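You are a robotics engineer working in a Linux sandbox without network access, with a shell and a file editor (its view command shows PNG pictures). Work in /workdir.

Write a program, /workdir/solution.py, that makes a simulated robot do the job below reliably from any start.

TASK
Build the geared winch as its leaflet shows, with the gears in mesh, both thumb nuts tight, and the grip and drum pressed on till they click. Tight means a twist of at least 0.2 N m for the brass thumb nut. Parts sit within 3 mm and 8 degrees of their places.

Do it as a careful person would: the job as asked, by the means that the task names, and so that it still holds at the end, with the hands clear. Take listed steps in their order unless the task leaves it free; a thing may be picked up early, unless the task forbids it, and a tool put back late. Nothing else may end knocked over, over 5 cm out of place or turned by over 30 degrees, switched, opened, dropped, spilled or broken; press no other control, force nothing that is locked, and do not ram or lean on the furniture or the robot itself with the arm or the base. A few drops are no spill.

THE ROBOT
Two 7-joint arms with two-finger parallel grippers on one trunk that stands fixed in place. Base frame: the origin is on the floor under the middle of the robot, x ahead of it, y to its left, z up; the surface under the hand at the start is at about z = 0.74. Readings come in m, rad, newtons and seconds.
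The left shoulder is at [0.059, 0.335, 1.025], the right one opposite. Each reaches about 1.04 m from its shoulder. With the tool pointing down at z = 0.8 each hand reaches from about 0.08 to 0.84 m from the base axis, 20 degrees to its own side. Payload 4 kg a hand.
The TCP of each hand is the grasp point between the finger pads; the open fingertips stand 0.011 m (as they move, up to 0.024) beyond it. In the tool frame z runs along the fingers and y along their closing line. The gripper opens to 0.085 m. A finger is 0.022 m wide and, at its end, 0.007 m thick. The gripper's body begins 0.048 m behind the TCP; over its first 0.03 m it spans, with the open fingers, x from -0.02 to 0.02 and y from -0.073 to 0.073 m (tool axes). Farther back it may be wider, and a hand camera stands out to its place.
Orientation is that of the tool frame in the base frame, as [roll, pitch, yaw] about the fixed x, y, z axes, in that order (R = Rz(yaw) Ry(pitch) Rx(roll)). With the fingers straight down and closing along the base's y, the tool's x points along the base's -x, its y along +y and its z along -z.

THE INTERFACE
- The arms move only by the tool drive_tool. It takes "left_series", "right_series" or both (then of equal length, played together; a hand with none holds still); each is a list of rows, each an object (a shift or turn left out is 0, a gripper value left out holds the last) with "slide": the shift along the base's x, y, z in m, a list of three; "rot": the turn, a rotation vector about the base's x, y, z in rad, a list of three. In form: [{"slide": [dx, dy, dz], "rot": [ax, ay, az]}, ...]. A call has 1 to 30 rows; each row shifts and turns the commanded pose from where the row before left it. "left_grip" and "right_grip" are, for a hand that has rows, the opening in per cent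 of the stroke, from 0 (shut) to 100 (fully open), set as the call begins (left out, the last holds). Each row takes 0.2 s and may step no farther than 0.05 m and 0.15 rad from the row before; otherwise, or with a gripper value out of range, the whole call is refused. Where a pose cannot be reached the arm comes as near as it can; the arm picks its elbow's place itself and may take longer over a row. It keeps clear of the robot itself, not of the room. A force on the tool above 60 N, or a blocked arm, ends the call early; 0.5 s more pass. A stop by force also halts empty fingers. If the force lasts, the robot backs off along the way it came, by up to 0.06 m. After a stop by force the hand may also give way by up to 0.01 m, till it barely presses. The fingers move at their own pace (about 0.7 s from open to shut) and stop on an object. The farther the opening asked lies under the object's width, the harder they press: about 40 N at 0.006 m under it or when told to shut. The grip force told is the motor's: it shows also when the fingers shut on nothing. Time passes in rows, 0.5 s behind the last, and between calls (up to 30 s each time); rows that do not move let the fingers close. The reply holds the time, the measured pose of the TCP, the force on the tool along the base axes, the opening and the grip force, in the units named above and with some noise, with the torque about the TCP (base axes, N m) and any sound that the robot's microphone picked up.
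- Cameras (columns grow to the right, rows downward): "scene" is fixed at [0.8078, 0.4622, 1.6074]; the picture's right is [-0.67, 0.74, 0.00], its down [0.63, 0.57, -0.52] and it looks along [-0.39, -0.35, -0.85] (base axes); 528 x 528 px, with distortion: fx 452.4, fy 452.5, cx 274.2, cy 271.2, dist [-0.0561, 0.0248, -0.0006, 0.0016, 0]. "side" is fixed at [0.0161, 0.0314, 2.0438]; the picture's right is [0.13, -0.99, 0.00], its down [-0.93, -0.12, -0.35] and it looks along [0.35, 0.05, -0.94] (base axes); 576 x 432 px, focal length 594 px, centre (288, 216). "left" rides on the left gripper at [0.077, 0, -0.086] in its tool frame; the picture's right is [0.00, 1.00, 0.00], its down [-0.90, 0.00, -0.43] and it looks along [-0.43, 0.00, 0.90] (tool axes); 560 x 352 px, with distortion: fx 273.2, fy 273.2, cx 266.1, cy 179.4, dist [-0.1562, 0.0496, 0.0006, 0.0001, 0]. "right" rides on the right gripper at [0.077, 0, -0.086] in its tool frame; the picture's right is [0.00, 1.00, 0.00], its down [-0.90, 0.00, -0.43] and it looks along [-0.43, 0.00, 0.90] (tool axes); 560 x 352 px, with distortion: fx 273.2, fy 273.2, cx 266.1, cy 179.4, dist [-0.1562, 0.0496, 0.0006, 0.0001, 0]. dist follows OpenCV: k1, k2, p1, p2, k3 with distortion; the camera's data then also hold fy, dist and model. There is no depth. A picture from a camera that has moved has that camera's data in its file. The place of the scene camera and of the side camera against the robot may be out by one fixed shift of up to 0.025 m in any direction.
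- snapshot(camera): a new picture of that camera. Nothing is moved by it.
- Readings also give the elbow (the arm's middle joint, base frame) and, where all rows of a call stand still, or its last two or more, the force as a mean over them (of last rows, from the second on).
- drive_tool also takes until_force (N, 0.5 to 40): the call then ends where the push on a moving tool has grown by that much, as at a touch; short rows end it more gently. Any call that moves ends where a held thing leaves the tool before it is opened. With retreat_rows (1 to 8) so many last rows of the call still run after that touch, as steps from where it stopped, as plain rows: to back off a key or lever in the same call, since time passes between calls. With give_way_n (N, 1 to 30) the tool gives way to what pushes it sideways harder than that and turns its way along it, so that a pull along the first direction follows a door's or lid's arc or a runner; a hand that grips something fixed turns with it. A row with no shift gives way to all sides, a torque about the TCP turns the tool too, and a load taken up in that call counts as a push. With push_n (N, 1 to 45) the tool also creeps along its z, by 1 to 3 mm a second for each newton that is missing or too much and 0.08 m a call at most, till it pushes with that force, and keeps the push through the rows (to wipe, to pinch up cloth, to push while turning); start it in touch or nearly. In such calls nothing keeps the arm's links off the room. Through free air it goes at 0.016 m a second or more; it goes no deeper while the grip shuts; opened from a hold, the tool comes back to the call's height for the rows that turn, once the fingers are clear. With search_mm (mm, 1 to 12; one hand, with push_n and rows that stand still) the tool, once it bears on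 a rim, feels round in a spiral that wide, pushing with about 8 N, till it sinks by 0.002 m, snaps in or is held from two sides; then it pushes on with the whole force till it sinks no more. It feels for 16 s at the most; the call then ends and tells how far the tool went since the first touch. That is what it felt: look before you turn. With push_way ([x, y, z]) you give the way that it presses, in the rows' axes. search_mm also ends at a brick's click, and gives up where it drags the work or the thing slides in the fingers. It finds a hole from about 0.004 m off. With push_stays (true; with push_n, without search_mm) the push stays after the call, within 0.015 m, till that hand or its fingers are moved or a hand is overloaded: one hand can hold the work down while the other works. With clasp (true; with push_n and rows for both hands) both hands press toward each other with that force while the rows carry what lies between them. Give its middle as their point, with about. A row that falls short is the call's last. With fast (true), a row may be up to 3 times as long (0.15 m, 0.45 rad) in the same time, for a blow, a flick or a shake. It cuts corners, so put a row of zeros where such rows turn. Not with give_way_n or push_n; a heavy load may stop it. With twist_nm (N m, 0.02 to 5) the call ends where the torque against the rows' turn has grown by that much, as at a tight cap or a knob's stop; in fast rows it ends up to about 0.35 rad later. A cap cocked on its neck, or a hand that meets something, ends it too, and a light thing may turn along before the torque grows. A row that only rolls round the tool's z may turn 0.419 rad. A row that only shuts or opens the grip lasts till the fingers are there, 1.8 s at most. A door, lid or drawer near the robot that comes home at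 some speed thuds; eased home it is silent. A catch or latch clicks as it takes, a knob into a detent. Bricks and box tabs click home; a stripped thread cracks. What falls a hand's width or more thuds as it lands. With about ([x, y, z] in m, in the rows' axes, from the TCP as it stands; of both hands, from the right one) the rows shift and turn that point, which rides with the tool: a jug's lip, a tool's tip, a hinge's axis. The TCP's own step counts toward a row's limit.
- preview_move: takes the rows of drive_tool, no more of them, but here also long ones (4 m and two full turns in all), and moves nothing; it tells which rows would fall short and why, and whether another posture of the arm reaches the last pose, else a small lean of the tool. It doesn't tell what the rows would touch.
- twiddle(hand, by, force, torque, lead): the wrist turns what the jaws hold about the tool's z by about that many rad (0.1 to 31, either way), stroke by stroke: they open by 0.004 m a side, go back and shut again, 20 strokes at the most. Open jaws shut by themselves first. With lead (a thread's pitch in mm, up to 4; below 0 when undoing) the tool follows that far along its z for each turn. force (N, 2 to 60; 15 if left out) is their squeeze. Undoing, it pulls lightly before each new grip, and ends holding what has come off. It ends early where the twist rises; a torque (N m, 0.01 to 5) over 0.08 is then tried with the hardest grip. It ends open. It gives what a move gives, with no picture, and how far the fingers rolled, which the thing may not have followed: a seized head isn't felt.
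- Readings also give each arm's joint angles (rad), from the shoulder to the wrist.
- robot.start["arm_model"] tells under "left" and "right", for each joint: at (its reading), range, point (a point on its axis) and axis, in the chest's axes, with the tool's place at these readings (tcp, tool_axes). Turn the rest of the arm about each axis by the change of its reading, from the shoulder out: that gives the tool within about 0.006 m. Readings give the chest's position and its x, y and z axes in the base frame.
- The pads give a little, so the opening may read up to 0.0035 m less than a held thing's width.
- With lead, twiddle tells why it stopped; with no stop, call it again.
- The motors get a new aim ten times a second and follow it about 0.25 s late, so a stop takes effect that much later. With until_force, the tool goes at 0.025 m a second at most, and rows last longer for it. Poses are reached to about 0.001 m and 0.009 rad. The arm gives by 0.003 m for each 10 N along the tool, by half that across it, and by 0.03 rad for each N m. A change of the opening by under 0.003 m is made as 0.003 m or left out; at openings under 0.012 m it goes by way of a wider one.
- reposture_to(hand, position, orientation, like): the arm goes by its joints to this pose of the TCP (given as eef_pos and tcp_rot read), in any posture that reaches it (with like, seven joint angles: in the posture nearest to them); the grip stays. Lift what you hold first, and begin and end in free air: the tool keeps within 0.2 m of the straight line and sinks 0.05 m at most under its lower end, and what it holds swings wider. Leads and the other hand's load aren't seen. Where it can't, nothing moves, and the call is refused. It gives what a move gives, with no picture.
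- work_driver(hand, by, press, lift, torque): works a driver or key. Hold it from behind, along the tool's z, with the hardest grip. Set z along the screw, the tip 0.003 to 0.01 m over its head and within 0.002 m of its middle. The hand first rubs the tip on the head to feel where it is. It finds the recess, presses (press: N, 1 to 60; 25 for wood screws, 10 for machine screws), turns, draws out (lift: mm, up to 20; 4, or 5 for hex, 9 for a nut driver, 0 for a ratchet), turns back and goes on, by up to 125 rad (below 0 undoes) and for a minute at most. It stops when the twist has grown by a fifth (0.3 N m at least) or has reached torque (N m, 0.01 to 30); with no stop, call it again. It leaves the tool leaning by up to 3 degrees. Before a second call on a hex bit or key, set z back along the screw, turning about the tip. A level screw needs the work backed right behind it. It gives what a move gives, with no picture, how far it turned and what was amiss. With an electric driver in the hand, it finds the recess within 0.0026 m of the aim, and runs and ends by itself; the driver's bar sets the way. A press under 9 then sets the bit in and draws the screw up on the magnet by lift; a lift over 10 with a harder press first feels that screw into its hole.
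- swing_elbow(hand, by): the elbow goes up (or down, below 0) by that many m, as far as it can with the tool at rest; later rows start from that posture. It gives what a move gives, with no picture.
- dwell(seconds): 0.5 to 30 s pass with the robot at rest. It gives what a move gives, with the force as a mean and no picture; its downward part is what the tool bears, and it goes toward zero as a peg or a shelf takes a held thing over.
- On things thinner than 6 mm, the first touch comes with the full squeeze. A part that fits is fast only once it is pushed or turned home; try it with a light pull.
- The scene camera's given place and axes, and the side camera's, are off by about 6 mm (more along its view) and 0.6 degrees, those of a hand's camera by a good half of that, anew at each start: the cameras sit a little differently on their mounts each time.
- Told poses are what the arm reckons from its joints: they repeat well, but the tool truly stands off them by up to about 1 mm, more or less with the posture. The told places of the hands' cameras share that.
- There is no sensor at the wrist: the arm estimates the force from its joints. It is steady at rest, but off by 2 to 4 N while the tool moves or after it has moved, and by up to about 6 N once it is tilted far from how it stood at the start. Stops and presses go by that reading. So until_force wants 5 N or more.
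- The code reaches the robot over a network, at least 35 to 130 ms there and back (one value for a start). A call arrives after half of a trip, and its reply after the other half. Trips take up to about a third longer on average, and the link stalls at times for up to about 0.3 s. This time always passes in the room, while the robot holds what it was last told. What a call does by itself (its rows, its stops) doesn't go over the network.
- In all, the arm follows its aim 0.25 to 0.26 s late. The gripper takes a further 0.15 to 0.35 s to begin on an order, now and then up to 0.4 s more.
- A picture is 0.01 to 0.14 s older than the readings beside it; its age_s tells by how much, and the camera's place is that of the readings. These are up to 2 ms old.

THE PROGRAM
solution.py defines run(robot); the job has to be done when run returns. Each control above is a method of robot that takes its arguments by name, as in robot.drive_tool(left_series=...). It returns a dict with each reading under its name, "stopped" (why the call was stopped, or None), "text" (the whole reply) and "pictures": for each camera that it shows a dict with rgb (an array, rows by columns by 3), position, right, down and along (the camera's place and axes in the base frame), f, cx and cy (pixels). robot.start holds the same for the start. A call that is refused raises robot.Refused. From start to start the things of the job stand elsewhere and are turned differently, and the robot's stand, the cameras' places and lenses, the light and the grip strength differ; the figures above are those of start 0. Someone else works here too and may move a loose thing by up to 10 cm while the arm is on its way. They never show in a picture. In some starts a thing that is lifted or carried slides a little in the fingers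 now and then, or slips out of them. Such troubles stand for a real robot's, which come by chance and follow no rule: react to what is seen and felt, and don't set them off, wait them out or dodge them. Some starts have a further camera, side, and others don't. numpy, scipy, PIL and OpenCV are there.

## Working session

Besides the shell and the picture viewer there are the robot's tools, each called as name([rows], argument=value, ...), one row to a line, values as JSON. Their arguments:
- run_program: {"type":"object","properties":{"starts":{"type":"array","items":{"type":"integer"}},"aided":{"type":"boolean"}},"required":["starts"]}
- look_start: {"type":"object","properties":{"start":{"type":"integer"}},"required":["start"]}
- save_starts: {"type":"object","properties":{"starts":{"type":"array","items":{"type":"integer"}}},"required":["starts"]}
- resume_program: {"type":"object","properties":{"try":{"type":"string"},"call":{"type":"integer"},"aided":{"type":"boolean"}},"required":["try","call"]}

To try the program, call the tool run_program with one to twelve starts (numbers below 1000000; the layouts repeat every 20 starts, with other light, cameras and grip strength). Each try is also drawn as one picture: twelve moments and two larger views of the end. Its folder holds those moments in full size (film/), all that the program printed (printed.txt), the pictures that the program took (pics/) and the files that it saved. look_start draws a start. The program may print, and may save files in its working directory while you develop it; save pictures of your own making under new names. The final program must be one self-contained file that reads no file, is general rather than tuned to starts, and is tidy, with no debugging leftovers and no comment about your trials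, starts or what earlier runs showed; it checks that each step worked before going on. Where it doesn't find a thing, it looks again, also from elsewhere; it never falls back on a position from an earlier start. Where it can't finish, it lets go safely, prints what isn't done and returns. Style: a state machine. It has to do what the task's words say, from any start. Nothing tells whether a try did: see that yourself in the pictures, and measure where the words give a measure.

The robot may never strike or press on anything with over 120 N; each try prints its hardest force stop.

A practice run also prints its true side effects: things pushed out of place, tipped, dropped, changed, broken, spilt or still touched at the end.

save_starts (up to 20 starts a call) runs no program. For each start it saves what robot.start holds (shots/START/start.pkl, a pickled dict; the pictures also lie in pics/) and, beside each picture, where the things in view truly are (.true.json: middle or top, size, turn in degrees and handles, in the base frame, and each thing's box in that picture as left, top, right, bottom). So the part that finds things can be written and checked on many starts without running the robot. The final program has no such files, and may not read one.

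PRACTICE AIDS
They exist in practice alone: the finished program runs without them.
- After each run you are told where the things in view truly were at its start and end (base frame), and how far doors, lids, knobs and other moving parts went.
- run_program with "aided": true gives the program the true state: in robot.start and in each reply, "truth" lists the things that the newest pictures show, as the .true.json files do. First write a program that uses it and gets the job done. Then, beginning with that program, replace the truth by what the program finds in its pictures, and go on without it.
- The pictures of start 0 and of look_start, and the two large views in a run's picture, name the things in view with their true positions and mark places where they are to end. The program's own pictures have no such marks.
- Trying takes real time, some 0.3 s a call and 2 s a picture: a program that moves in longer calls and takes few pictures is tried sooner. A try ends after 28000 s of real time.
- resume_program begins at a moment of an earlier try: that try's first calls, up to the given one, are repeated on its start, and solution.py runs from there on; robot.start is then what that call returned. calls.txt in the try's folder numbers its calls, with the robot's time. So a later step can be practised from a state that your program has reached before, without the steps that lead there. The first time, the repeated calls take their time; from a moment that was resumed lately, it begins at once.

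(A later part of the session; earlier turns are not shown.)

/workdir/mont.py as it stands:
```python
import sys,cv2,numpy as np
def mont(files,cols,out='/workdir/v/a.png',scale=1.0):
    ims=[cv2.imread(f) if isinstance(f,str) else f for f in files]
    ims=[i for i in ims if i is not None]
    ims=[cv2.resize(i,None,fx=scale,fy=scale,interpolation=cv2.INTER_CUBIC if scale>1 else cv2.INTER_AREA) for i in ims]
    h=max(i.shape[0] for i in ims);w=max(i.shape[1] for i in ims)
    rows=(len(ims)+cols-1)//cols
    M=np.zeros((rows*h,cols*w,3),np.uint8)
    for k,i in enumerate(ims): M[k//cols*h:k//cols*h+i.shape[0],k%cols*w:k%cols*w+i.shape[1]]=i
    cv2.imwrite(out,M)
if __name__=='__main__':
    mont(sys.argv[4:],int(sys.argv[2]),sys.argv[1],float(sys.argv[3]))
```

```bash
cd /workdir; cat src/80_machine.py
```

```text
# ---------------------------------------------------------------- the state machine

SETBACKS_PER_STEP = 16
PUT_DOWNS_PER_STEP = 8
REPAIRS = 3
FEEL = 8  # N: the push that ends a guarded move
TUG = 18  # N: the pull that ends a lift
NUT_TORQUE = 0.35
NUT_LEAD = 1.25


class State(Enum):
    ORIENT = auto()
    CALIBRATE = auto()
    SURVEY = auto()
    LOCATE = auto()
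    PICK = auto()
    DRAG = auto()
    CARRY = auto()
    LOWER = auto()
    PUT_BY = auto()
    INSPECT = auto()
    SCREW = auto()
    PRESS = auto()
    NEXT = auto()
    REVIEW = auto()
    RETRIEVE = auto()
    RECOVER = auto()
    FINISH = auto()
    END = auto()


class Builder:
    """Each state is the method of its name, and returns the next state."""

    def __init__(self, robot):
        self.robot = robot
        self.arms = [Arm(robot, hand) for hand in HANDS]
        self.room = Room(self.arms)
        self.todo = list(STEPS)
        self.surveys = 0  # how many were made since a part was last picked
        self.first_sight = {}  # for each arm, the poses and views of the first survey
        self.part = None  # the loose part to be picked
        self.plainly_seen = None  # the loose part that last showed beyond doubt
        self.trouble = None
        self.opening = STROKE  # the opening with which the fingers come and go
        self.place = None  # how the hand is to stand when it lets go over the seat
        self.let_go = 0.0  # how far above its rest the part was let go
        self.seat_views = []  # the views of the last inspection
        self.repairs = 0
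        self.begin_step()

    def begin_step(self):
        self.setbacks = self.put_downs = 0
        self.decoys = []  # places where the step's part was looked for in vain
        self.perched = False  # whether the part hangs on its peg above its seat
        self.fastened = False
        for arm in self.arms:
            arm.clicks, arm.missed_postures = 0, []

    def run(self):
        state = State.ORIENT
        while state is not State.END:
            try:
                state = getattr(self, state.name.lower())()
            except (Setback, self.robot.Refused) as trouble:
                print(f"{state.name}: {trouble}")
                self.trouble = trouble
                self.setbacks += 1
                if self.setbacks > SETBACKS_PER_STEP:
                    state = State.FINISH
                else:
                    state = State.RETRIEVE if isinstance(trouble, Loss) else State.RECOVER

    # -------------------------------------------------------------- moves that several states make

    @property
    def step(self):
        return self.todo[0]

    @property
    def done(self):
        return [step for step in STEPS if step not in self.todo]

    @property
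    def clicked(self):
        return any(arm.clicks for arm in self.arms)

    def travel(self, goal):
        """Swing to a pose; where there is no way, or the arm refuses it, rise and try a higher one."""
        arm = self.arm
        for lowest in (0, 4, 5):
            with suppress(self.robot.Refused):
                if stops := self.room.route(arm, goal, lowest):
                    for stop in stops:
                        arm.swing(stop)
                    return
            arm.glide(arm.aim.shifted(UP * np.clip(arm.home.pos[2] - arm.aim.pos[2], 0, 0.08)))
        if arm.joints_for(goal) is not None:
            arm.missed_postures.append(arm.joints_for(goal))
        raise Setback(f"the {arm.hand} arm has no free way")

    def park(self):
        if np.linalg.norm(self.arm.pose.pos - self.arm.home.pos) > 5 * MM:
            self.travel(self.arm.home)

    def use(self, arm):
        """Work with this arm, the other one parked."""
        self.arm = next(other for other in self.arms if other is not arm)
        self.park()
        self.arm = arm

    def withdraw(self, way=UP):
        """Go straight into free air, far enough for the fingers to open; a part that is stuck is given up."""
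        arm = self.arm
        goal = self.room.clear_of_all(arm, arm.aim, way, np.concatenate([arm.points, finger_points(0.0, STROKE)]))
        if not arm.load:
            arm.glide(goal)
        elif not arm.glide(goal, 5 * MM, until_force=TUG):
            arm.lose("is stuck")
        if np.linalg.norm(arm.pose.pos - goal.pos) > 3.5 * MM:
            arm.glide(goal)

    def look_from(self, poses):
        if self.arm.reading("opening") < STROKE - 3 * MM:
            self.arm.open(STROKE)
        views = []
        for pose in filter(None, poses):
            self.travel(pose)
            views.append(self.arm.look())
            allow_for_board(views[-1], self.room.plate)
        return views

    def seat(self):
        """The step's goal; a wheel is turned so that its gaps meet the teeth of the gear before it."""
        step, plate, heading = self.step, self.arm.plate, 0.0
        if step.meshes:
            heading = -(self.room.built[STEPS[STEPS.index(step) - 1]].pose.heading - plate.heading) / 2
        return Seat((plate @ at_mm(0, step.y, step.rest)).spun(heading), range(0, 360, 180 if step.kind is BRIDGE else 15),
                    (step.entry - step.rest) * MM)

    def stand_over(self, part, tips, opening):
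        """Bring a hand, pointing down, over a part; returns the pose with the fingertips at a given point."""
        planner, found = Planner(self.room, part), {}
        for arm in self.arms:
            point = (arm.plate @ self.room.plate.inverse()).apply(tips)
            tools = [Pose(point + UP * fingertip(opening), pointing_down(yaw * DEG)) for yaw in range(0, 360, 30)]
            cost = np.linalg.norm(arm.kinematics.shoulder - point) - 0.1 * (arm is self.arm)
            found[arm] = planner.best(arm, [Choice(tool, cost + 0.2 * (1 - tool.rot[0, 0])) for tool in tools],
                                      finger_points(opening, opening))
        arm = min(found, key=lambda arm: found[arm].cost)
        if found[arm].tool is None:
            raise Setback(f"no hand can stand over the {part.kind.name}")
        self.use(arm)
        arm.open(opening)
        self.travel(self.room.clear_of_all(arm, found[arm].tool, UP, arm.points))
        return found[arm].tool

    def start_over(self):
        """The state that follows when the part has been moved aside."""
        self.put_downs += 1
        return State.INSPECT if self.put_downs <= PUT_DOWNS_PER_STEP else State.FINISH

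    # -------------------------------------------------------------- getting to know the bench

    def orient(self):
        """Find the base plate: in the first pictures, or else from above the bench."""
        def views():
            yield from (View(self.robot.start["pictures"][hand]) for hand in HANDS if not self.setbacks)
            for arm, y in product(self.arms, (0.1, -0.1)):
                self.use(arm)
                yield from self.look_from([Pose([0.46, y * arm.side, 0.98], pointing_down(arm.side * 90 * DEG))])

        plate = next(filter(None, map(find_plate, views())), None)
        if plate is None:
            raise Setback("the base plate is not to be seen")
        self.room.plate = Pose([*plate.pos[:2], PLATE_Z], turn(UP * plate.heading))
        return State.CALIBRATE

    def calibrate(self):
        """Measure how each camera sits on its hand, and where the plate is, from the plate's holes."""
        shots = [(30, 0.16, 180, 0), (30, 0.09, 180, 0), (80, 0.09, 180, 0), (-30, 0.09, 180, 20),
                 (30, 0.09, 90, 0), (0, 0.09, 270, 0), (0, 0.09, 270, -25)]
        for arm in self.arms:
            self.use(arm)
            views = self.look_from([self.room.viewpoint(arm, self.room.plate.apply([-20 * MM, y * MM * arm.side, 0]),
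                                                        back, yaw * arm.side, pitch) for y, back, yaw, pitch in shots])
            mount, plate, miss = calibrate(views, self.room.plate)
            if miss > 0.6:
                raise Setback(f"the {arm.hand} camera's pictures of the plate don't agree")
            arm.mount, arm.plate = mount, plate
        self.room.plate = Pose([*np.mean([arm.plate.pos[:2] for arm in self.arms], 0), PLATE_Z], plate.rot)
        self.room.loose = [Part(AXLE, self.room.plate @ slot) for slot in RACK_SLOTS]
        self.room.loose.append(Part(BRIDGE, self.room.plate @ BRIDGE_REST))
        return State.SURVEY

    def survey(self):
        """Find the leaflet and the loose parts: from where the bench was first seen, and by turns from elsewhere."""
        room, views = self.room, []
        x, skew = ((-30, 0), (-80, 20), (-30, 0), (10, -20))[self.surveys % 4]
        self.surveys += 1
        for arm in sorted(self.arms, key=lambda arm: arm is not self.arm):
            self.use(arm)
            poses = [room.viewpoint(arm, room.plate.apply([x * MM, y * MM * arm.side, 0]), 0.2, (yaw + skew) * arm.side)
                     for y, yaw in ((110, 270), (330, 270), (330, 90), (110, 90))]
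            poses, before = (poses, []) if skew else self.first_sight.get(arm, (poses, []))
            now = self.look_from(poses)
            self.first_sight.setdefault(arm, (poses, [copy(view) for view in now]))
            for view, earlier in zip(now, before):
                view.compare(earlier, board_grid(room.plate))
            views += now
        room.leaflet = find_leaflet(views, room.plate) or room.leaflet
        room.loose = [part for part in room.loose if part.kind is BRIDGE or room.is_racked(part)]
        wanted = Counter(step.kind for step in self.todo) - Counter(part.kind for part in room.loose)
        seen = [(self.weighed(score, part), part) for kind in wanted for score, part in sightings(kind, views, room)]
        room.loose += likeliest(list(wanted.elements()), seen)
        return State.LOCATE

    def weighed(self, score, part):
        """The longer the step's part is missed, the fainter the sightings that count, but not where it was sought in vain."""
        if part.kind is not self.step.kind:
            return score
        failures = sum(part.distance(decoy) < 15 * MM for decoy in self.decoys)
        return FAINT + (score + 0.03 * min(self.surveys, 5) - FAINT) / 4**failures

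    def doubt_place(self, part):
        """Have a loose part sought afresh."""
        self.decoys.append(part.middle)
        if part in self.room.loose and not self.room.is_racked(part):
            self.room.forget(part)

    # -------------------------------------------------------------- one part

    def drawback(self, arm, part):
        """How ill an arm suits the taking of a part to its seat."""
        grasp = Planner(self.room, part).plan(arm, part, self.seat())
        return (grasp.cost if grasp else 20) + 3 * part.distance(arm.kinematics.shoulder) - 0.4 * (arm is self.arm)

    def locate(self):
        """Look closely at the step's part."""
        room, kind = self.room, self.step.kind
        rough = min((part for part in room.loose if part.kind is kind), default=None,
                    key=lambda part: part.distance(self.seat().pose.pos))
        if rough is None:
            raise Setback(f"no {kind.name} is to be seen")
        self.use(min(self.arms, key=lambda arm: self.drawback(arm, rough)))
        poses = room.viewpoints(self.arm, rough.middle, 0.09)
        if len(poses) < 2:
            self.doubt_place(rough)
            raise Setback(f"the {kind.name} is out of reach")
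        views = self.look_from(poses[:2])
        score, pose = identify(rough, views, room, {step.kind for step in self.todo})
        if score > FAINT and (score < CLEAR or pose.tilt > 2 * DEG):
            views += self.look_from(poses[2:])
            score, pose = identify(Part(kind, pose), views, room, {step.kind for step in self.todo})
        if score < FAIR:
            room.forget(rough)
            self.decoys.append(rough.middle)
            raise Setback(f"the {kind.name} is not where it was")
        rough.pose, self.part = pose, rough
        self.plainly_seen = rough if score >= CLEAR else None
        return State.PICK

    def choose_grasp(self):
        """A grasp that serves the seat, or else one with which the part can be put by."""
        planner = Planner(self.room, self.part)
        for goal in [self.seat(), *self.room.resting_places(self.part.kind, self.part.middle)]:
            for arm in sorted(self.arms, key=lambda arm: arm is not self.arm):
                if grasp := planner.plan(arm, self.part, goal):
                    return arm, grasp
        return None, None

    def pick(self):
        part, perched, self.perched = self.part, self.perched, False
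        arm, grasp = self.choose_grasp()
        if grasp is None:
            return State.DRAG
        self.use(arm)
        tool, self.opening = grasp.tool, grasp.opening
        arm.open(self.opening)
        self.travel(self.room.clear_of_all(arm, tool, -tool.axis, arm.points))
        arm.glide(tool, 5 * MM, until_force=FEEL)
        arrived = np.linalg.norm(arm.pose.pos - tool.pos) < 2.5 * MM
        if arrived:
            arm.shut()
        if not (arrived and arm.grips(grasp.waist)):
            arm.open(self.opening)
            self.withdraw(-tool.axis)
            self.doubt_place(part)
            raise Setback(f"the fingers did not get the {part.kind.name}")
        upside_down = part.kind.reversible and part.pose.axis @ tool.axis > 0
        held = Pose(arm.pose.pos, tool.rot).inverse() @ (part.flipped if upside_down else part.pose)
        self.room.forget(part)
        arm.load = Load(part.kind, held.shifted(Part(part.kind, held).middle * [0, -1, 0]), grasp)
        self.surveys = 0
        shift = self.room.way_from_under(tool.apply(np.concatenate([arm.load.hull, grasp.fingers])))
        overhung = shift.any() and not perched
        if overhung:
            arm.glide(arm.aim.shifted(shift + UP * MM), 3 * MM, until_force=FEEL)
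        self.withdraw()
        return State.PUT_BY if overhung else State.CARRY

    def drag(self):
        """Draw a part that the jaws can't get round into the open, with the shut fingertips on top of it."""
        part, shift = self.part, self.room.way_into_the_open(self.part)
        self.doubt_place(part)
        if part is not self.plainly_seen or shift is None:
            raise Setback(f"there is no way to take the {part.kind.name}")
        crest = part.hull[part.hull[:, 2] > part.hull[:, 2].max() - 2 * MM]
        tool = self.stand_over(part, [*crest.mean(0)[:2], crest[:, 2].max()], 0.0)
        arm = self.arm
        if not arm.glide(tool.shifted(-UP * 12 * MM), 2.5 * MM, until_force=6):
            arm.glide(arm.aim.shifted(shift), 3 * MM, push_n=8, push_way=[0, 0, -1])
            self.decoys.pop()
        self.withdraw()
        return self.start_over()

    def carry(self):
        """Bring the part over its seat, if the grasp allows that."""
        arm, seat = self.arm, self.seat()
        self.place = Planner(self.room).place(arm, arm.load, seat)
        if self.place.tool is None:
            return State.PUT_BY
        self.travel(self.room.clear_of_all(arm, self.place.tool.shifted(UP * (seat.depth - self.place.drop)), UP, arm.points))
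        return State.LOWER

    def lower(self):
        """Let the part down onto its peg or into its hole, feeling for the way where it sticks, and let go."""
        arm, load, seat = self.arm, self.arm.load, self.seat()
        target, depth = self.place.tool @ load.pose, seat.depth - self.place.drop
        twists = [0.012, -0.012] if load.kind is BRIDGE else [4 * DEG, -4 * DEG, 7.5 * DEG] * self.step.meshes
        twist, searched, on_rim = 0.0, False, max(depth - 3 * MM, 3.5 * MM)

        def tool(height):
            return target.spun(twist).shifted(UP * height) @ load.pose.inverse()

        def short():
            return (arm.pose @ load.pose).pos[2] - target.pos[2]

        if arm.glide(tool(depth + 3 * MM), 5 * MM, until_force=FEEL):
            arm.glide(tool(-MM), 2.5 * MM, until_force=FEEL)
        while 1.5 * MM < short() < depth + 12 * MM:
            if short() > on_rim and not searched:
                arm.push_down(10, search_mm=4)
                target, searched = Pose([*(arm.pose @ load.pose).pos[:2], target.pos[2]], target.rot), True
            elif twists:
                twist = twists.pop(0)
                arm.glide(tool(short() + 2 * MM))
            else:
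                break
            if short() > 1.5 * MM:
                arm.glide(tool(-MM), 2.5 * MM, until_force=FEEL)
        if short() > on_rim and not self.clicked:
            raise Setback(f"the {load.kind.name} does not go down")
        self.let_go = short() + self.place.drop
        self.room.built[self.step] = Part(load.kind, Pose(seat.pose.pos, turn(UP * (arm.pose @ load.pose).heading)))
        arm.open(self.opening)
        self.withdraw()
        return State.INSPECT

    def put_by(self):
        """Set the part down in a free place, to take it up afresh."""
        arm, load, planner = self.arm, self.arm.load, Planner(self.room)
        choices = [planner.place(arm, load, goal) for goal in self.room.resting_places(load.kind, arm.pose.pos)]
        tool = min(choices, key=lambda choice: choice.cost).tool
        if tool is None:
            raise Setback(f"there is no way to put the {load.kind.name} down")
        self.travel(self.room.clear_of_all(arm, tool, UP, arm.points))
        if arm.glide(tool.shifted(UP * 10 * MM), 5 * MM, until_force=FEEL):
            arm.glide(tool.shifted(-UP * 2 * MM), 1.5 * MM, until_force=6)
        self.room.loose.append(Part(load.kind, tool @ load.pose))
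        arm.open(self.opening)
        self.withdraw()
        return self.start_over()

    def look_at_seat(self):
        """Views of the step's seat from both sides of the plate."""
        point = Part(self.step.kind, self.seat().pose).middle
        for arm in sorted(self.arms, key=lambda arm: arm is not self.arm):
            poses = [next(filter(None, (self.room.viewpoint(arm, point, 0.08, yaw * arm.side, pitch)
                                        for pitch, yaw in product((-15, 0), yaws))), None)
                     for yaws in ((180, 150, 210, 120, 240), (30, 330, 60, 300, 90, 270))]
            if any(poses):
                self.use(arm)
                return self.look_from(poses)
        raise Setback(f"the seat of the {self.step.kind.name} is out of sight")

    def inspect(self):
        """See whether the plate is where it was, and whether the part, if it has been put on, sits where it belongs."""
        step, room = self.step, self.room
        views = self.seat_views = self.look_at_seat()
        if plate := shifted_plate(views, self.arm.plate, self.done):
            room.shift_board(plate @ self.arm.plate.inverse())
        if step not in room.built:
            return State.SURVEY if len(room.loose) < len(self.todo) else State.REVIEW
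        part = room.built[step]
        seat = Pose(self.seat().pose.pos, part.pose.rot)
        score, pose = find_on_peg(step, views, seat, self.let_go + 2 * MM)
        part.pose = Pose([*seat.pos[:2], pose.pos[2]], turn(UP * pose.heading))
        if score < FAIR:
            room.forget(part)
            raise Setback(f"the {step.kind.name} is not on its seat")
        if step.fastening and not self.fastened:
            return State[step.fastening.upper()]
        if pose.pos[2] - self.arm.plate.pos[2] > (step.home + 4) * MM:
            self.part, self.fastened, self.perched = part, False, not step.fastening
            raise Setback(f"the {step.kind.name} sits too high")
        return State.NEXT

    def screw(self):
        """Run the nut down until a further turn at full torque no longer moves it."""
        nut = self.room.built[self.step]
        tool = self.stand_over(nut, [*nut.middle[:2], PLATE_Z + (self.step.home + 5) * MM], 38 * MM)
        arm = self.arm
        for _ in range(7):
            arm.glide(Pose(tool.pos, arm.aim.rot), 5 * MM, until_force=FEEL)
            reply = self.robot.twiddle(hand=arm.hand, by=31, force=20, torque=NUT_TORQUE, lead=NUT_LEAD)
            arm.note(reply)
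            rolled = re.search(r"fingers rolled: (-?[\d.]+)", reply["text"])
            if "torque" in (reply["stopped"] or "") and rolled and float(rolled[1]) < 0.3:
                self.fastened = True
                self.withdraw()
                return State.INSPECT
        raise Setback("the thumb nut does not come tight")

    def press(self):
        """Press on the part with shut fingers, harder and harder, until it clicks."""
        part = self.room.built[self.step]
        tool = self.stand_over(part, [*part.middle[:2], PLATE_Z + self.step.rest * MM + part.kind.shape.height], 0.0)
        arm = self.arm
        arm.glide(tool.shifted(-UP * 3 * MM), 2.5 * MM, until_force=6)
        for force in (18, 27, 36, 45):
            arm.push_down(force)
            if self.clicked:
                self.fastened = True
                self.withdraw()
                return State.INSPECT
        raise Setback(f"the {part.kind.name} does not click")

    def next(self):
        troubled = self.setbacks or self.put_downs
        self.todo.pop(0)
        self.begin_step()
        if not self.todo:
            return State.FINISH
        return State.REVIEW if troubled else State.LOCATE

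    # -------------------------------------------------------------- setbacks and the end

    def review(self):
        """After trouble, go back to the steps whose parts it has knocked off their seats."""
        if undone := knocked_off(self.seat_views, self.arm.plate, self.done, self.step):
            print("REVIEW: out of place: " + ", ".join(step.kind.name for step in undone))
            self.room.loose += [self.room.built.pop(step) for step in undone]
            self.todo = sorted(undone + self.todo, key=STEPS.index)
            self.repairs += 1
            self.begin_step()
        return State.LOCATE if self.repairs <= REPAIRS else State.FINISH

    def retrieve(self):
        """A part that was lost over its seat, or over the place it was taken from, is first looked for there."""
        lost, seat = self.trouble.part, self.seat()
        if lost.distance(seat.pose.pos) < 15 * MM:
            self.part, self.let_go = Part(lost.kind, seat.pose), seat.depth
            if lost.kind is AXLE:  # only a grip tells whether it stands in its hole or lies across it
                self.room.loose.append(self.part)
                self.perched = True
            else:
                self.room.built[self.step] = self.part
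        elif lost.distance(self.part.middle) < 15 * MM:
            self.room.loose.append(self.part)
        return State.RECOVER

    def recover(self):
        """Get the hand clear and take up the work at the right place."""
        arm = self.arm
        if self.arms[-1].plate is None:
            return State.ORIENT
        if not arm.load and arm.reading("opening") < self.opening - 3 * MM:
            arm.open(self.opening)
        self.withdraw()
        if arm.load:
            return State.PUT_BY
        return State.PICK if self.perched else State.INSPECT

    def finish(self):
        """Put down whatever is held, take the hands away and tell what is left."""
        try:
            if self.arm.load:
                self.arm.glide(Pose([*self.arm.aim.pos[:2], TABLE_Z], self.arm.aim.rot), 5 * MM, until_force=FEEL)
                self.arm.open(self.opening)
            self.withdraw()
            self.park()
        except (Setback, self.robot.Refused) as trouble:
            print(f"FINISH: {trouble}")
        print("Not done: " + ", ".join(step.kind.name for step in self.todo) if self.todo else "The winch is built.")
        return State.END


def run(robot):
    Builder(robot).run()
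```

```bash
cd /workdir; ls runs/025_start204/pics | tail -8; ls runs/025_start206/pics | tail -8; ls runs/025_start204/film | tail; tail -30 runs/025_start204/log.txt | cut -c1-220; cat dv.py
```

```text
600_left.json
600_left.png
604_left.json
604_left.png
616_left.json
616_left.png
619_left.json
619_left.png
579_left.json
579_left.png
582_left.json
582_left.png
594_left.json
594_left.png
597_left.json
597_left.png
02_92s.png
03_166s.png
04_258s.png
05_378s.png
06_545s.png
07_762s.png
08_1050s.png
09_1284s.png
10_1598s.png
11_1821s.png
    identify 1.2s red grip 2 views 0.88 
    plan 0.0s left lean 0 tip [-0.   0.   2.5] open 42 cost 0.15 tooltilt 0
   495 drive l t1654 [465.  -51.8 775.3] F [ 0.2 -0.9  2.7] w30.1 left_=0 
   499 drive l t1663 [645.3 120.4 837.5] F [-1.  -1.2  2.2] w30.1 until=8 stopped in row 6 (left hand): FELT
   500 drive l t1668 [643.3 120.5 832.4] F [-0.2 -0.3  0.9] w30.1 push_=10 searc=4 stopped in row 5 (left hand): it sank and bears again, or is held from two sides the left tool went since the first touch: [-0.0019, 0.00
    lower end let_go 0.2 drop 0
    find_on_peg 0.0s 1.01 d [-1.  0.  0.] [643.7 120.3 813.9] tilt 0 hd 0.0 
509 PRESS 15 red grip t1686 real2419
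   510 drive l t1690 [626.7 110.1 891. ] F [-0.2 -0.2 -0.6] w0.0 left_=0 
   513 drive l t1702 [646.3 119.4 845.7] F [-4.9 -0.4 18.6] w0.0 push_=18 
   514 drive l t1704 [646.4 119.4 845.5] F [-7.1  0.  27.8] w0.0 push_=27 
   515 drive l t1706 [646.6 119.2 845.3] F [-10.4   1.3  36.1] w0.0 push_=36 
   516 drive l t1707 [646.3 119.6 844.4] F [-13.4   2.8  45.8] w0.0 push_=45  heard: snap
    find_on_peg 0.0s 1.00 d [-0.3 -0.1 -1. ] [644.4 120.1 812.9] tilt 0 hd 0.0 
525 LOCATE 16 drum t1722 real2486
    pinpoint 1.5s drum 0.95 [ 619.2 -101.6  760. ] tilt 0 hd 0.0 
    identify 1.5s drum 2 views 0.95 
    plan 0.0s left lean 0 tip [0.  0.  1.5] open 46 cost 0.14 tooltilt 0
   535 drive l t1751 [ 619.2 -102.1  774.2] F [-0.3 -0.7  1.8] w33.6 left_=0 
    lower end let_go 0.3 drop 0
    find_on_peg 0.0s 0.90 d [ 0.1 -0.2 -0.3] [644.7  10.3 816.6] tilt 0 hd 0.0 
548 PRESS 16 drum t1778 real2538
   549 drive l t1782 [626.5   0.  894.5] F [-0.8  0.5 -0.1] w0.0 left_=0 
   552 drive l t1794 [645.3   9.1 851.2] F [-2.   1.6 18.2] w0.0 push_=18 
   553 drive l t1795 [645.4   8.8 851. ] F [-5.2  3.1 26.9] w0.0 push_=27 
   554 drive l t1797 [645.4   8.7 849.8] F [-8.6  4.2 35.9] w0.0 push_=36  heard: snap
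    find_on_peg 0.1s 0.89 d [ 0.2 -0.1 -1.4] [644.9  10.4 815.5] tilt 0 hd 0.0 
563 FINISH 17  t1812 real2600
!! 565 The winch is built.
maxrss 268
import glob,pickle,sys
for f in sorted(glob.glob('/workdir/src/[0-8]*.py')): exec(compile(open(f).read(),f,'exec'))
from mont import mont
np.set_printoptions(precision=3,suppress=True,linewidth=200)
def mkview(s,mount):
    R=Rotation.from_euler('xyz',s['rot']).as_matrix()
    v=View(s['pic'],mount,np.array(s['pos'])+R@[0.077,0,-0.086]); v.shot=s; return v
def ortho(v,c,half,res,grid=10,U=(0,-1,0),W=(-1,0,0)):
    a=np.arange(-half[0],half[0],res); b=np.arange(-half[1],half[1],res)
    A,B=np.meshgrid(a,b); X=np.array(c)+A[...,None]*MM*np.array(U)+B[...,None]*MM*np.array(W)
    px=v.project(X); o=cv2.remap(v.rgb.astype(np.float32),px.astype(np.float32),None,cv2.INTER_CUBIC).clip(0,255)[...,::-1].astype(np.uint8).copy()
    for g in np.arange(-600,600,grid):
      for h in np.arange(-600,600,grid):
        if abs(g)<half[0] and abs(h)<half[1]: cv2.circle(o,(int(round((g+half[0])/res)),int(round((h+half[1])/res))),1,(255,0,255) if g and h else (255,255,0),-1)
    return o
def overlay(v,items,c,half=50,scale=4):
    px=v.project(np.array(c)); 
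    A=np.array([[scale,0,(half-px[0])*scale],[0,scale,(half-px[1])*scale]])
    o=cv2.warpAffine(v.rgb,A,(int(2*half*scale),)*2,flags=cv2.INTER_CUBIC).clip(0,255)[...,::-1].astype(np.uint8).copy()
    for sh,po in items:
        for p in edges_in(v,sh,po)[1]:
            q=A@[p[0],p[1],1]; cv2.circle(o,(int(q[0]*16),int(q[1]*16)),14,(255,0,255) ,-1,cv2.LINE_AA,4)
    return o
TT=pickle.load(open('/workdir/truth.pkl','rb')); CAL=pickle.load(open('/workdir/cal.pkl','rb'))
STARTS=[22,24,26,27,28,29,30,31,32,35,36,37]
def load(s):
    S=pickle.load(open(glob.glob('/workdir/runs/00[56]_start%d/shots.pkl'%s)[0],'rb'))
    V=[mkview(q,CAL[s,q['hand']][0]) for q in S]
    P=Pose((CAL[s,'left'][1]+CAL[s,'right'][1])/2*[1,1,0]+UP*PLATE_Z)
    for v in V: allow_for_board(v,P)
    return V,P

KN={'short spacer':SHORT_SPACER,'tall spacer':TALL_SPACER,'red drive pinion':PINION,'green double gear':GREEN_GEAR,'blue double gear':BLUE_GEAR,'yellow output gear':OUTPUT_GEAR,'bridge pillar':PILLAR,'brass thumb nut':NUT,'red drive grip':GRIP,'yellow winding drum':DRUM,'steel axle':AXLE}
def mid(k,p): return p.apply(UP*k.shape.height/2)
def shots(run):
    S=[]
    for f in sorted(glob.glob('/workdir/runs/%s/shots[0-9]*.pkl'%run)): S+=pickle.load(open(f,'rb'))
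    for s in S:
        if s['pic']['rgb'].ndim<3: s['pic']['rgb']=cv2.imdecode(s['pic']['rgb'],1)
    return S
def sview(s,tool=False):
    R=Rotation.from_euler('xyz',s['rot']).as_matrix(); T=Pose(s['pos'],R)
    v=View(s['pic'],s['mount'],T.apply(CAMERA_ON_TOOL)); v.shot=s; v.tool=T
    if not tool: allow_for_board(v,Pose(*s['plate']))
    return v
def fake_room(s):
    k=int(s['tag'].split()[1]); r=Room([]); r.plate=Pose(*s['plate'])
    for st in STEPS[:k]: r.built[st]=Part(st.kind,r.plate@at_mm(0,st.y,st.home))
    if k<12: r.loose=[Part(BRIDGE,r.plate@BRIDGE_REST)]
    return r,k
def groups(S,state):
    G=[]
    for s in S:
        if s['tag'].startswith(state):
            if G and G[-1][-1]['tag']==s['tag'] and s['n']-G[-1][-1]['n']<=(9 if state!='survey' else 12): G[-1].append(s)
            else: G.append([s])
    return G
NK={v:k for k,v in KN.items()}; NK[BRIDGE]='winch bridge'
```

```bash
cd /workdir; sed -n '/^4[67][0-9] /,/^51[0-9] /p' runs/025_start207/log.txt | cut -c1-250 | head -120
```

```text
468 SCREW 13 thumb nut t1222 real1223
   473 twidd r t1297 [492.3  64.9 823.9] F [ 1.2 -0.5  0.7] w37.7  fingers rolled: 15.01 strokes: 6
   475 twidd r t1370 [492.5  65.  824.1] F [ 1.9 -1.  -0.3] w37.7  fingers rolled: 15.708 strokes: 6
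   477 twidd r t1424 [493.3  65.3 827.3] F [ 3.2  0.3 -0.2] w38.0 the twist at the wrist rose to the torque asked for fingers rolled: 7.33 strokes: 5
   479 twidd r t1494 [494.6  64.6 826.9] F [ 1.8 -1.2 -0.3] w38.0 the twist at the wrist rose to the torque asked for fingers rolled: 7.173 strokes: 8
   481 twidd r t1508 [494.1  65.7 828. ] F [ 1.1 -1.5 -0.2] w39.1 the twist at the wrist rose to the torque asked for fingers rolled: 0.367 strokes: 2
   483 twidd r t1526 [494.1  64.8 827.7] F [ 0.9 -0.3  1. ] w38.0 the twist at the wrist rose to the torque asked for fingers rolled: 0.803 strokes: 2
   485 twidd r t1541 [493.7  65.5 827.7] F [ 1.4 -1.1  0.5] w38.0 the twist at the wrist rose to the torque asked for fingers rolled: 0.628 strokes: 2
!! 485 SCREW: the thumb nut does not come tight
485 RECOVER 13 thumb nut t1541 real2169
    find_on_peg 0.0s 1.02 d [ 0.3  0.  -6.8] [493.4  64.4 807.3] tilt 0 hd 0.1 
493 SCREW 13 thumb nut t1555 real2179
   497 twidd r t1581 [492.5  64.8 827.9] F [ 0.9 -0.2  1. ] w39.1 the twist at the wrist rose to the torque asked for fingers rolled: 0.297 strokes: 2
    find_on_peg 0.0s 1.02 d [ 0.8 -0.9 -7.2] [493.9  63.4 806.9] tilt 0 hd 0.1 
    find_on_peg 0.0s 0.86 d [-0.1 -1.1  0.3] [493.2 -36.7 797.4] tilt 0 hd -0.2 
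505 LOCATE 14 thumb nut t1595 real2237
    pinpoint 1.2s thumb nut 0.99 [593.9 204.6 755.5] tilt 0 hd 0.0 
    pinpoint 1.4s drum 0.32 [597.9 203.7 760. ] tilt 180 hd -90.0 
    identify 2.6s thumb nut 2 views 0.99 
    plan 0.0s left lean 0 tip [0.  0.  2.5] open 38 cost 0.17 tooltilt 0
   516 drive l t1628 [593.7 204.6 775. ] F [-0.4  0.8 -0.1] w25.5 left_=0 
    lower end let_go -0.2 drop 0
    find_on_peg 0.0s 1.13 d [-0.2 -0.1  0.3] [ 494.7 -134.2  813.1] tilt 0 hd 0.0 
529 SCREW 14 thumb nut t1655 real2287
   534 twidd r t1731 [ 493.6 -133.9  825.9] F [1.2 0.5 0.4] w38.3  fingers rolled: 15.708 strokes: 6
   536 twidd r t1805 [ 494.5 -133.9  823.6] F [ 1.7 -0.7 -0.5] w38.3  fingers rolled: 15.708 strokes: 6
   538 twidd r t1866 [ 492.8 -134.9  826.8] F [ 2.1 -0.4  0.1] w38.9  fingers rolled: 7.261 strokes: 6
   540 twidd r t1879 [ 493.8 -135.9  828.2] F [ 3.2 -1.  -0.6] w39.1 the twist at the wrist rose to the torque asked for fingers rolled: 0.192 strokes: 2
    find_on_peg 0.0s 1.11 d [ 0.   0.9 -6.9] [ 493.6 -134.7  807.2] tilt 0 hd 0.0 
548 LOCATE 15 red grip t1894 real2916
    pinpoint 1.4s red grip 1.00 [301.4 -90.9 759.3] tilt 1 hd -0.0 
    identify 1.4s red grip 2 views 1.00 
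    plan 0.0s right lean 0 tip [0. 0. 1.] open 42 cost 0.21 tooltilt 1
   558 drive r t1924 [301.9 -91.2 775.6] F [ 2.1 -0.6  1.5] w29.6 right=0 
    lower end let_go 0.9 drop 0
    find_on_peg 0.0s 0.94 d [0.6 0.  0.1] [493.8  19.3 815.7] tilt 0 hd -15.0 
571 PRESS 15 red grip t1952 real2968
   572 drive r t1957 [475.5  29.6 893.1] F [0.5 1.  0.2] w0.0 right=0 
   575 drive r t1968 [493.5  19.3 845.1] F [-2.5 -4.  18.8] w0.0 push_=18 
   576 drive r t1970 [493.5  19.3 844. ] F [-5.  -5.4 27.3] w0.0 push_=27  heard: snap
    find_on_peg 0.0s 0.96 d [ 0.3  0.1 -1.1] [493.6  19.4 814.5] tilt 0 hd -15.0 
585 LOCATE 16 drum t1984 real3012
    pinpoint 1.7s drum 0.79 [415.4 -18.8 760. ] tilt 0 hd 0.0 
    identify 1.7s drum 2 views 0.79 
    plan 0.0s right lean 0 tip [ 0.  -0.   1.5] open 46 cost 0.18 tooltilt 0
   595 drive r t2014 [415.4 -19.  773. ] F [ 2.6 -1.3  0.3] w0.0 right=0 
!! 597 PICK: the fingers did not get the drum
597 RECOVER 16 drum t2017 real3036
605 SURVEY 16 drum t2030 real3047
    find_leaflet 0.4s [666.  -28.5 740. ] -4
    likeliest 0.0s 1 of 1; 1.01 [325.   2. 760.] ; 0.44 [494.  72. 810.] ; 0.38 [ 493. -129.  817.] 
630 LOCATE 16 drum t2090 real3090
    pinpoint 1.5s drum 0.98 [325.    2.6 760. ] tilt 0 hd -0.0 
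    identify 1.5s drum 2 views 0.98 
    plan 0.0s left lean 0 tip [-0.   0.   1.5] open 46 cost 0.17 tooltilt 0
   640 drive l t2123 [325.2   2.4 773.7] F [-1.5  0.9 -0.6] w33.6 left_=0 
    lower end let_go -0.1 drop 0
    find_on_peg 0.0s 1.01 d [ 0.2 -0.   0. ] [495.  -89.1 817.3] tilt 0 hd -0.0 
653 PRESS 16 drum t2149 real3149
   655 drive r t2158 [ 299.9 -379.9  999.9] F [ 2.8 -1.7  1.1] w0.0 right=0 
   658 drive r t2165 [495.1 -89.1 849.7] F [-2.1 -1.4 17.3] w0.0 push_=18  heard: snap
    find_on_peg 0.0s 0.99 d [ 0.6  0.2 -1.2] [494.1 -90.3 817.4] tilt 0 hd -0.0 
667 FINISH 17  t2179 real3183
!! 669 The winch is built.
maxrss 375
```

```bash
cd /workdir; python - <<'E'
import cv2,numpy as np
fs=['runs/025_start204/pics/616_left.png','runs/025_start204/pics/619_left.png','runs/025_start206/pics/594_left.png','runs/025_start206/pics/597_left.png']
im=[cv2.resize(cv2.imread(f),None,fx=1.3,fy=1.3,interpolation=cv2.INTER_CUBIC) for f in fs]
cv2.imwrite('v/a.png',np.vstack([np.hstack(im[:2]),np.hstack(im[2:])]))
E
grep -A3 'PRESS 16' runs/025_start206/log.txt | head; tail -12 runs/025_start206/log.txt | cut -c1-200
```

```text
526 PRESS 16 drum t1711 real2479
   527 drive l t1715 [577.5   0.1 893.3] F [ 0.1 -0.6  0.8] w0.0 left_=0 
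   529 drive l t1726 [596.2   9.9 851.7] F [0.7 2.1 2.5] w0.0 until=6 stopped in row 11 (left hand): FELT
   530 drive l t1727 [596.7   9.  851.1] F [-2.9  3.2 18.6] w0.0 push_=18 
   513 drive l t1682 [401.    2.6 773.9] F [-0.1  0.5  1.6] w32.7 left_=0 
    lower end let_go 0.4 drop 0
    find_on_peg 0.0s 0.97 d [ 0.7 -0.   0.3] [596.5  10.4 816. ] tilt 0 hd 59.7 
526 PRESS 16 drum t1711 real2479
   527 drive l t1715 [577.5   0.1 893.3] F [ 0.1 -0.6  0.8] w0.0 left_=0 
   529 drive l t1726 [596.2   9.9 851.7] F [0.7 2.1 2.5] w0.0 until=6 stopped in row 11 (left hand): FELT
   530 drive l t1727 [596.7   9.  851.1] F [-2.9  3.2 18.6] w0.0 push_=18 
   531 drive l t1729 [596.6   8.6 850. ] F [-5.   4.3 26.4] w0.0 push_=27  heard: snap
    find_on_peg 0.0s 0.97 d [ 1.  -0.6 -0.9] [596.7   9.8 814.8] tilt 0 hd 59.7 
540 FINISH 17  t1743 real2526
!! 542 The winch is built.
maxrss 270
```

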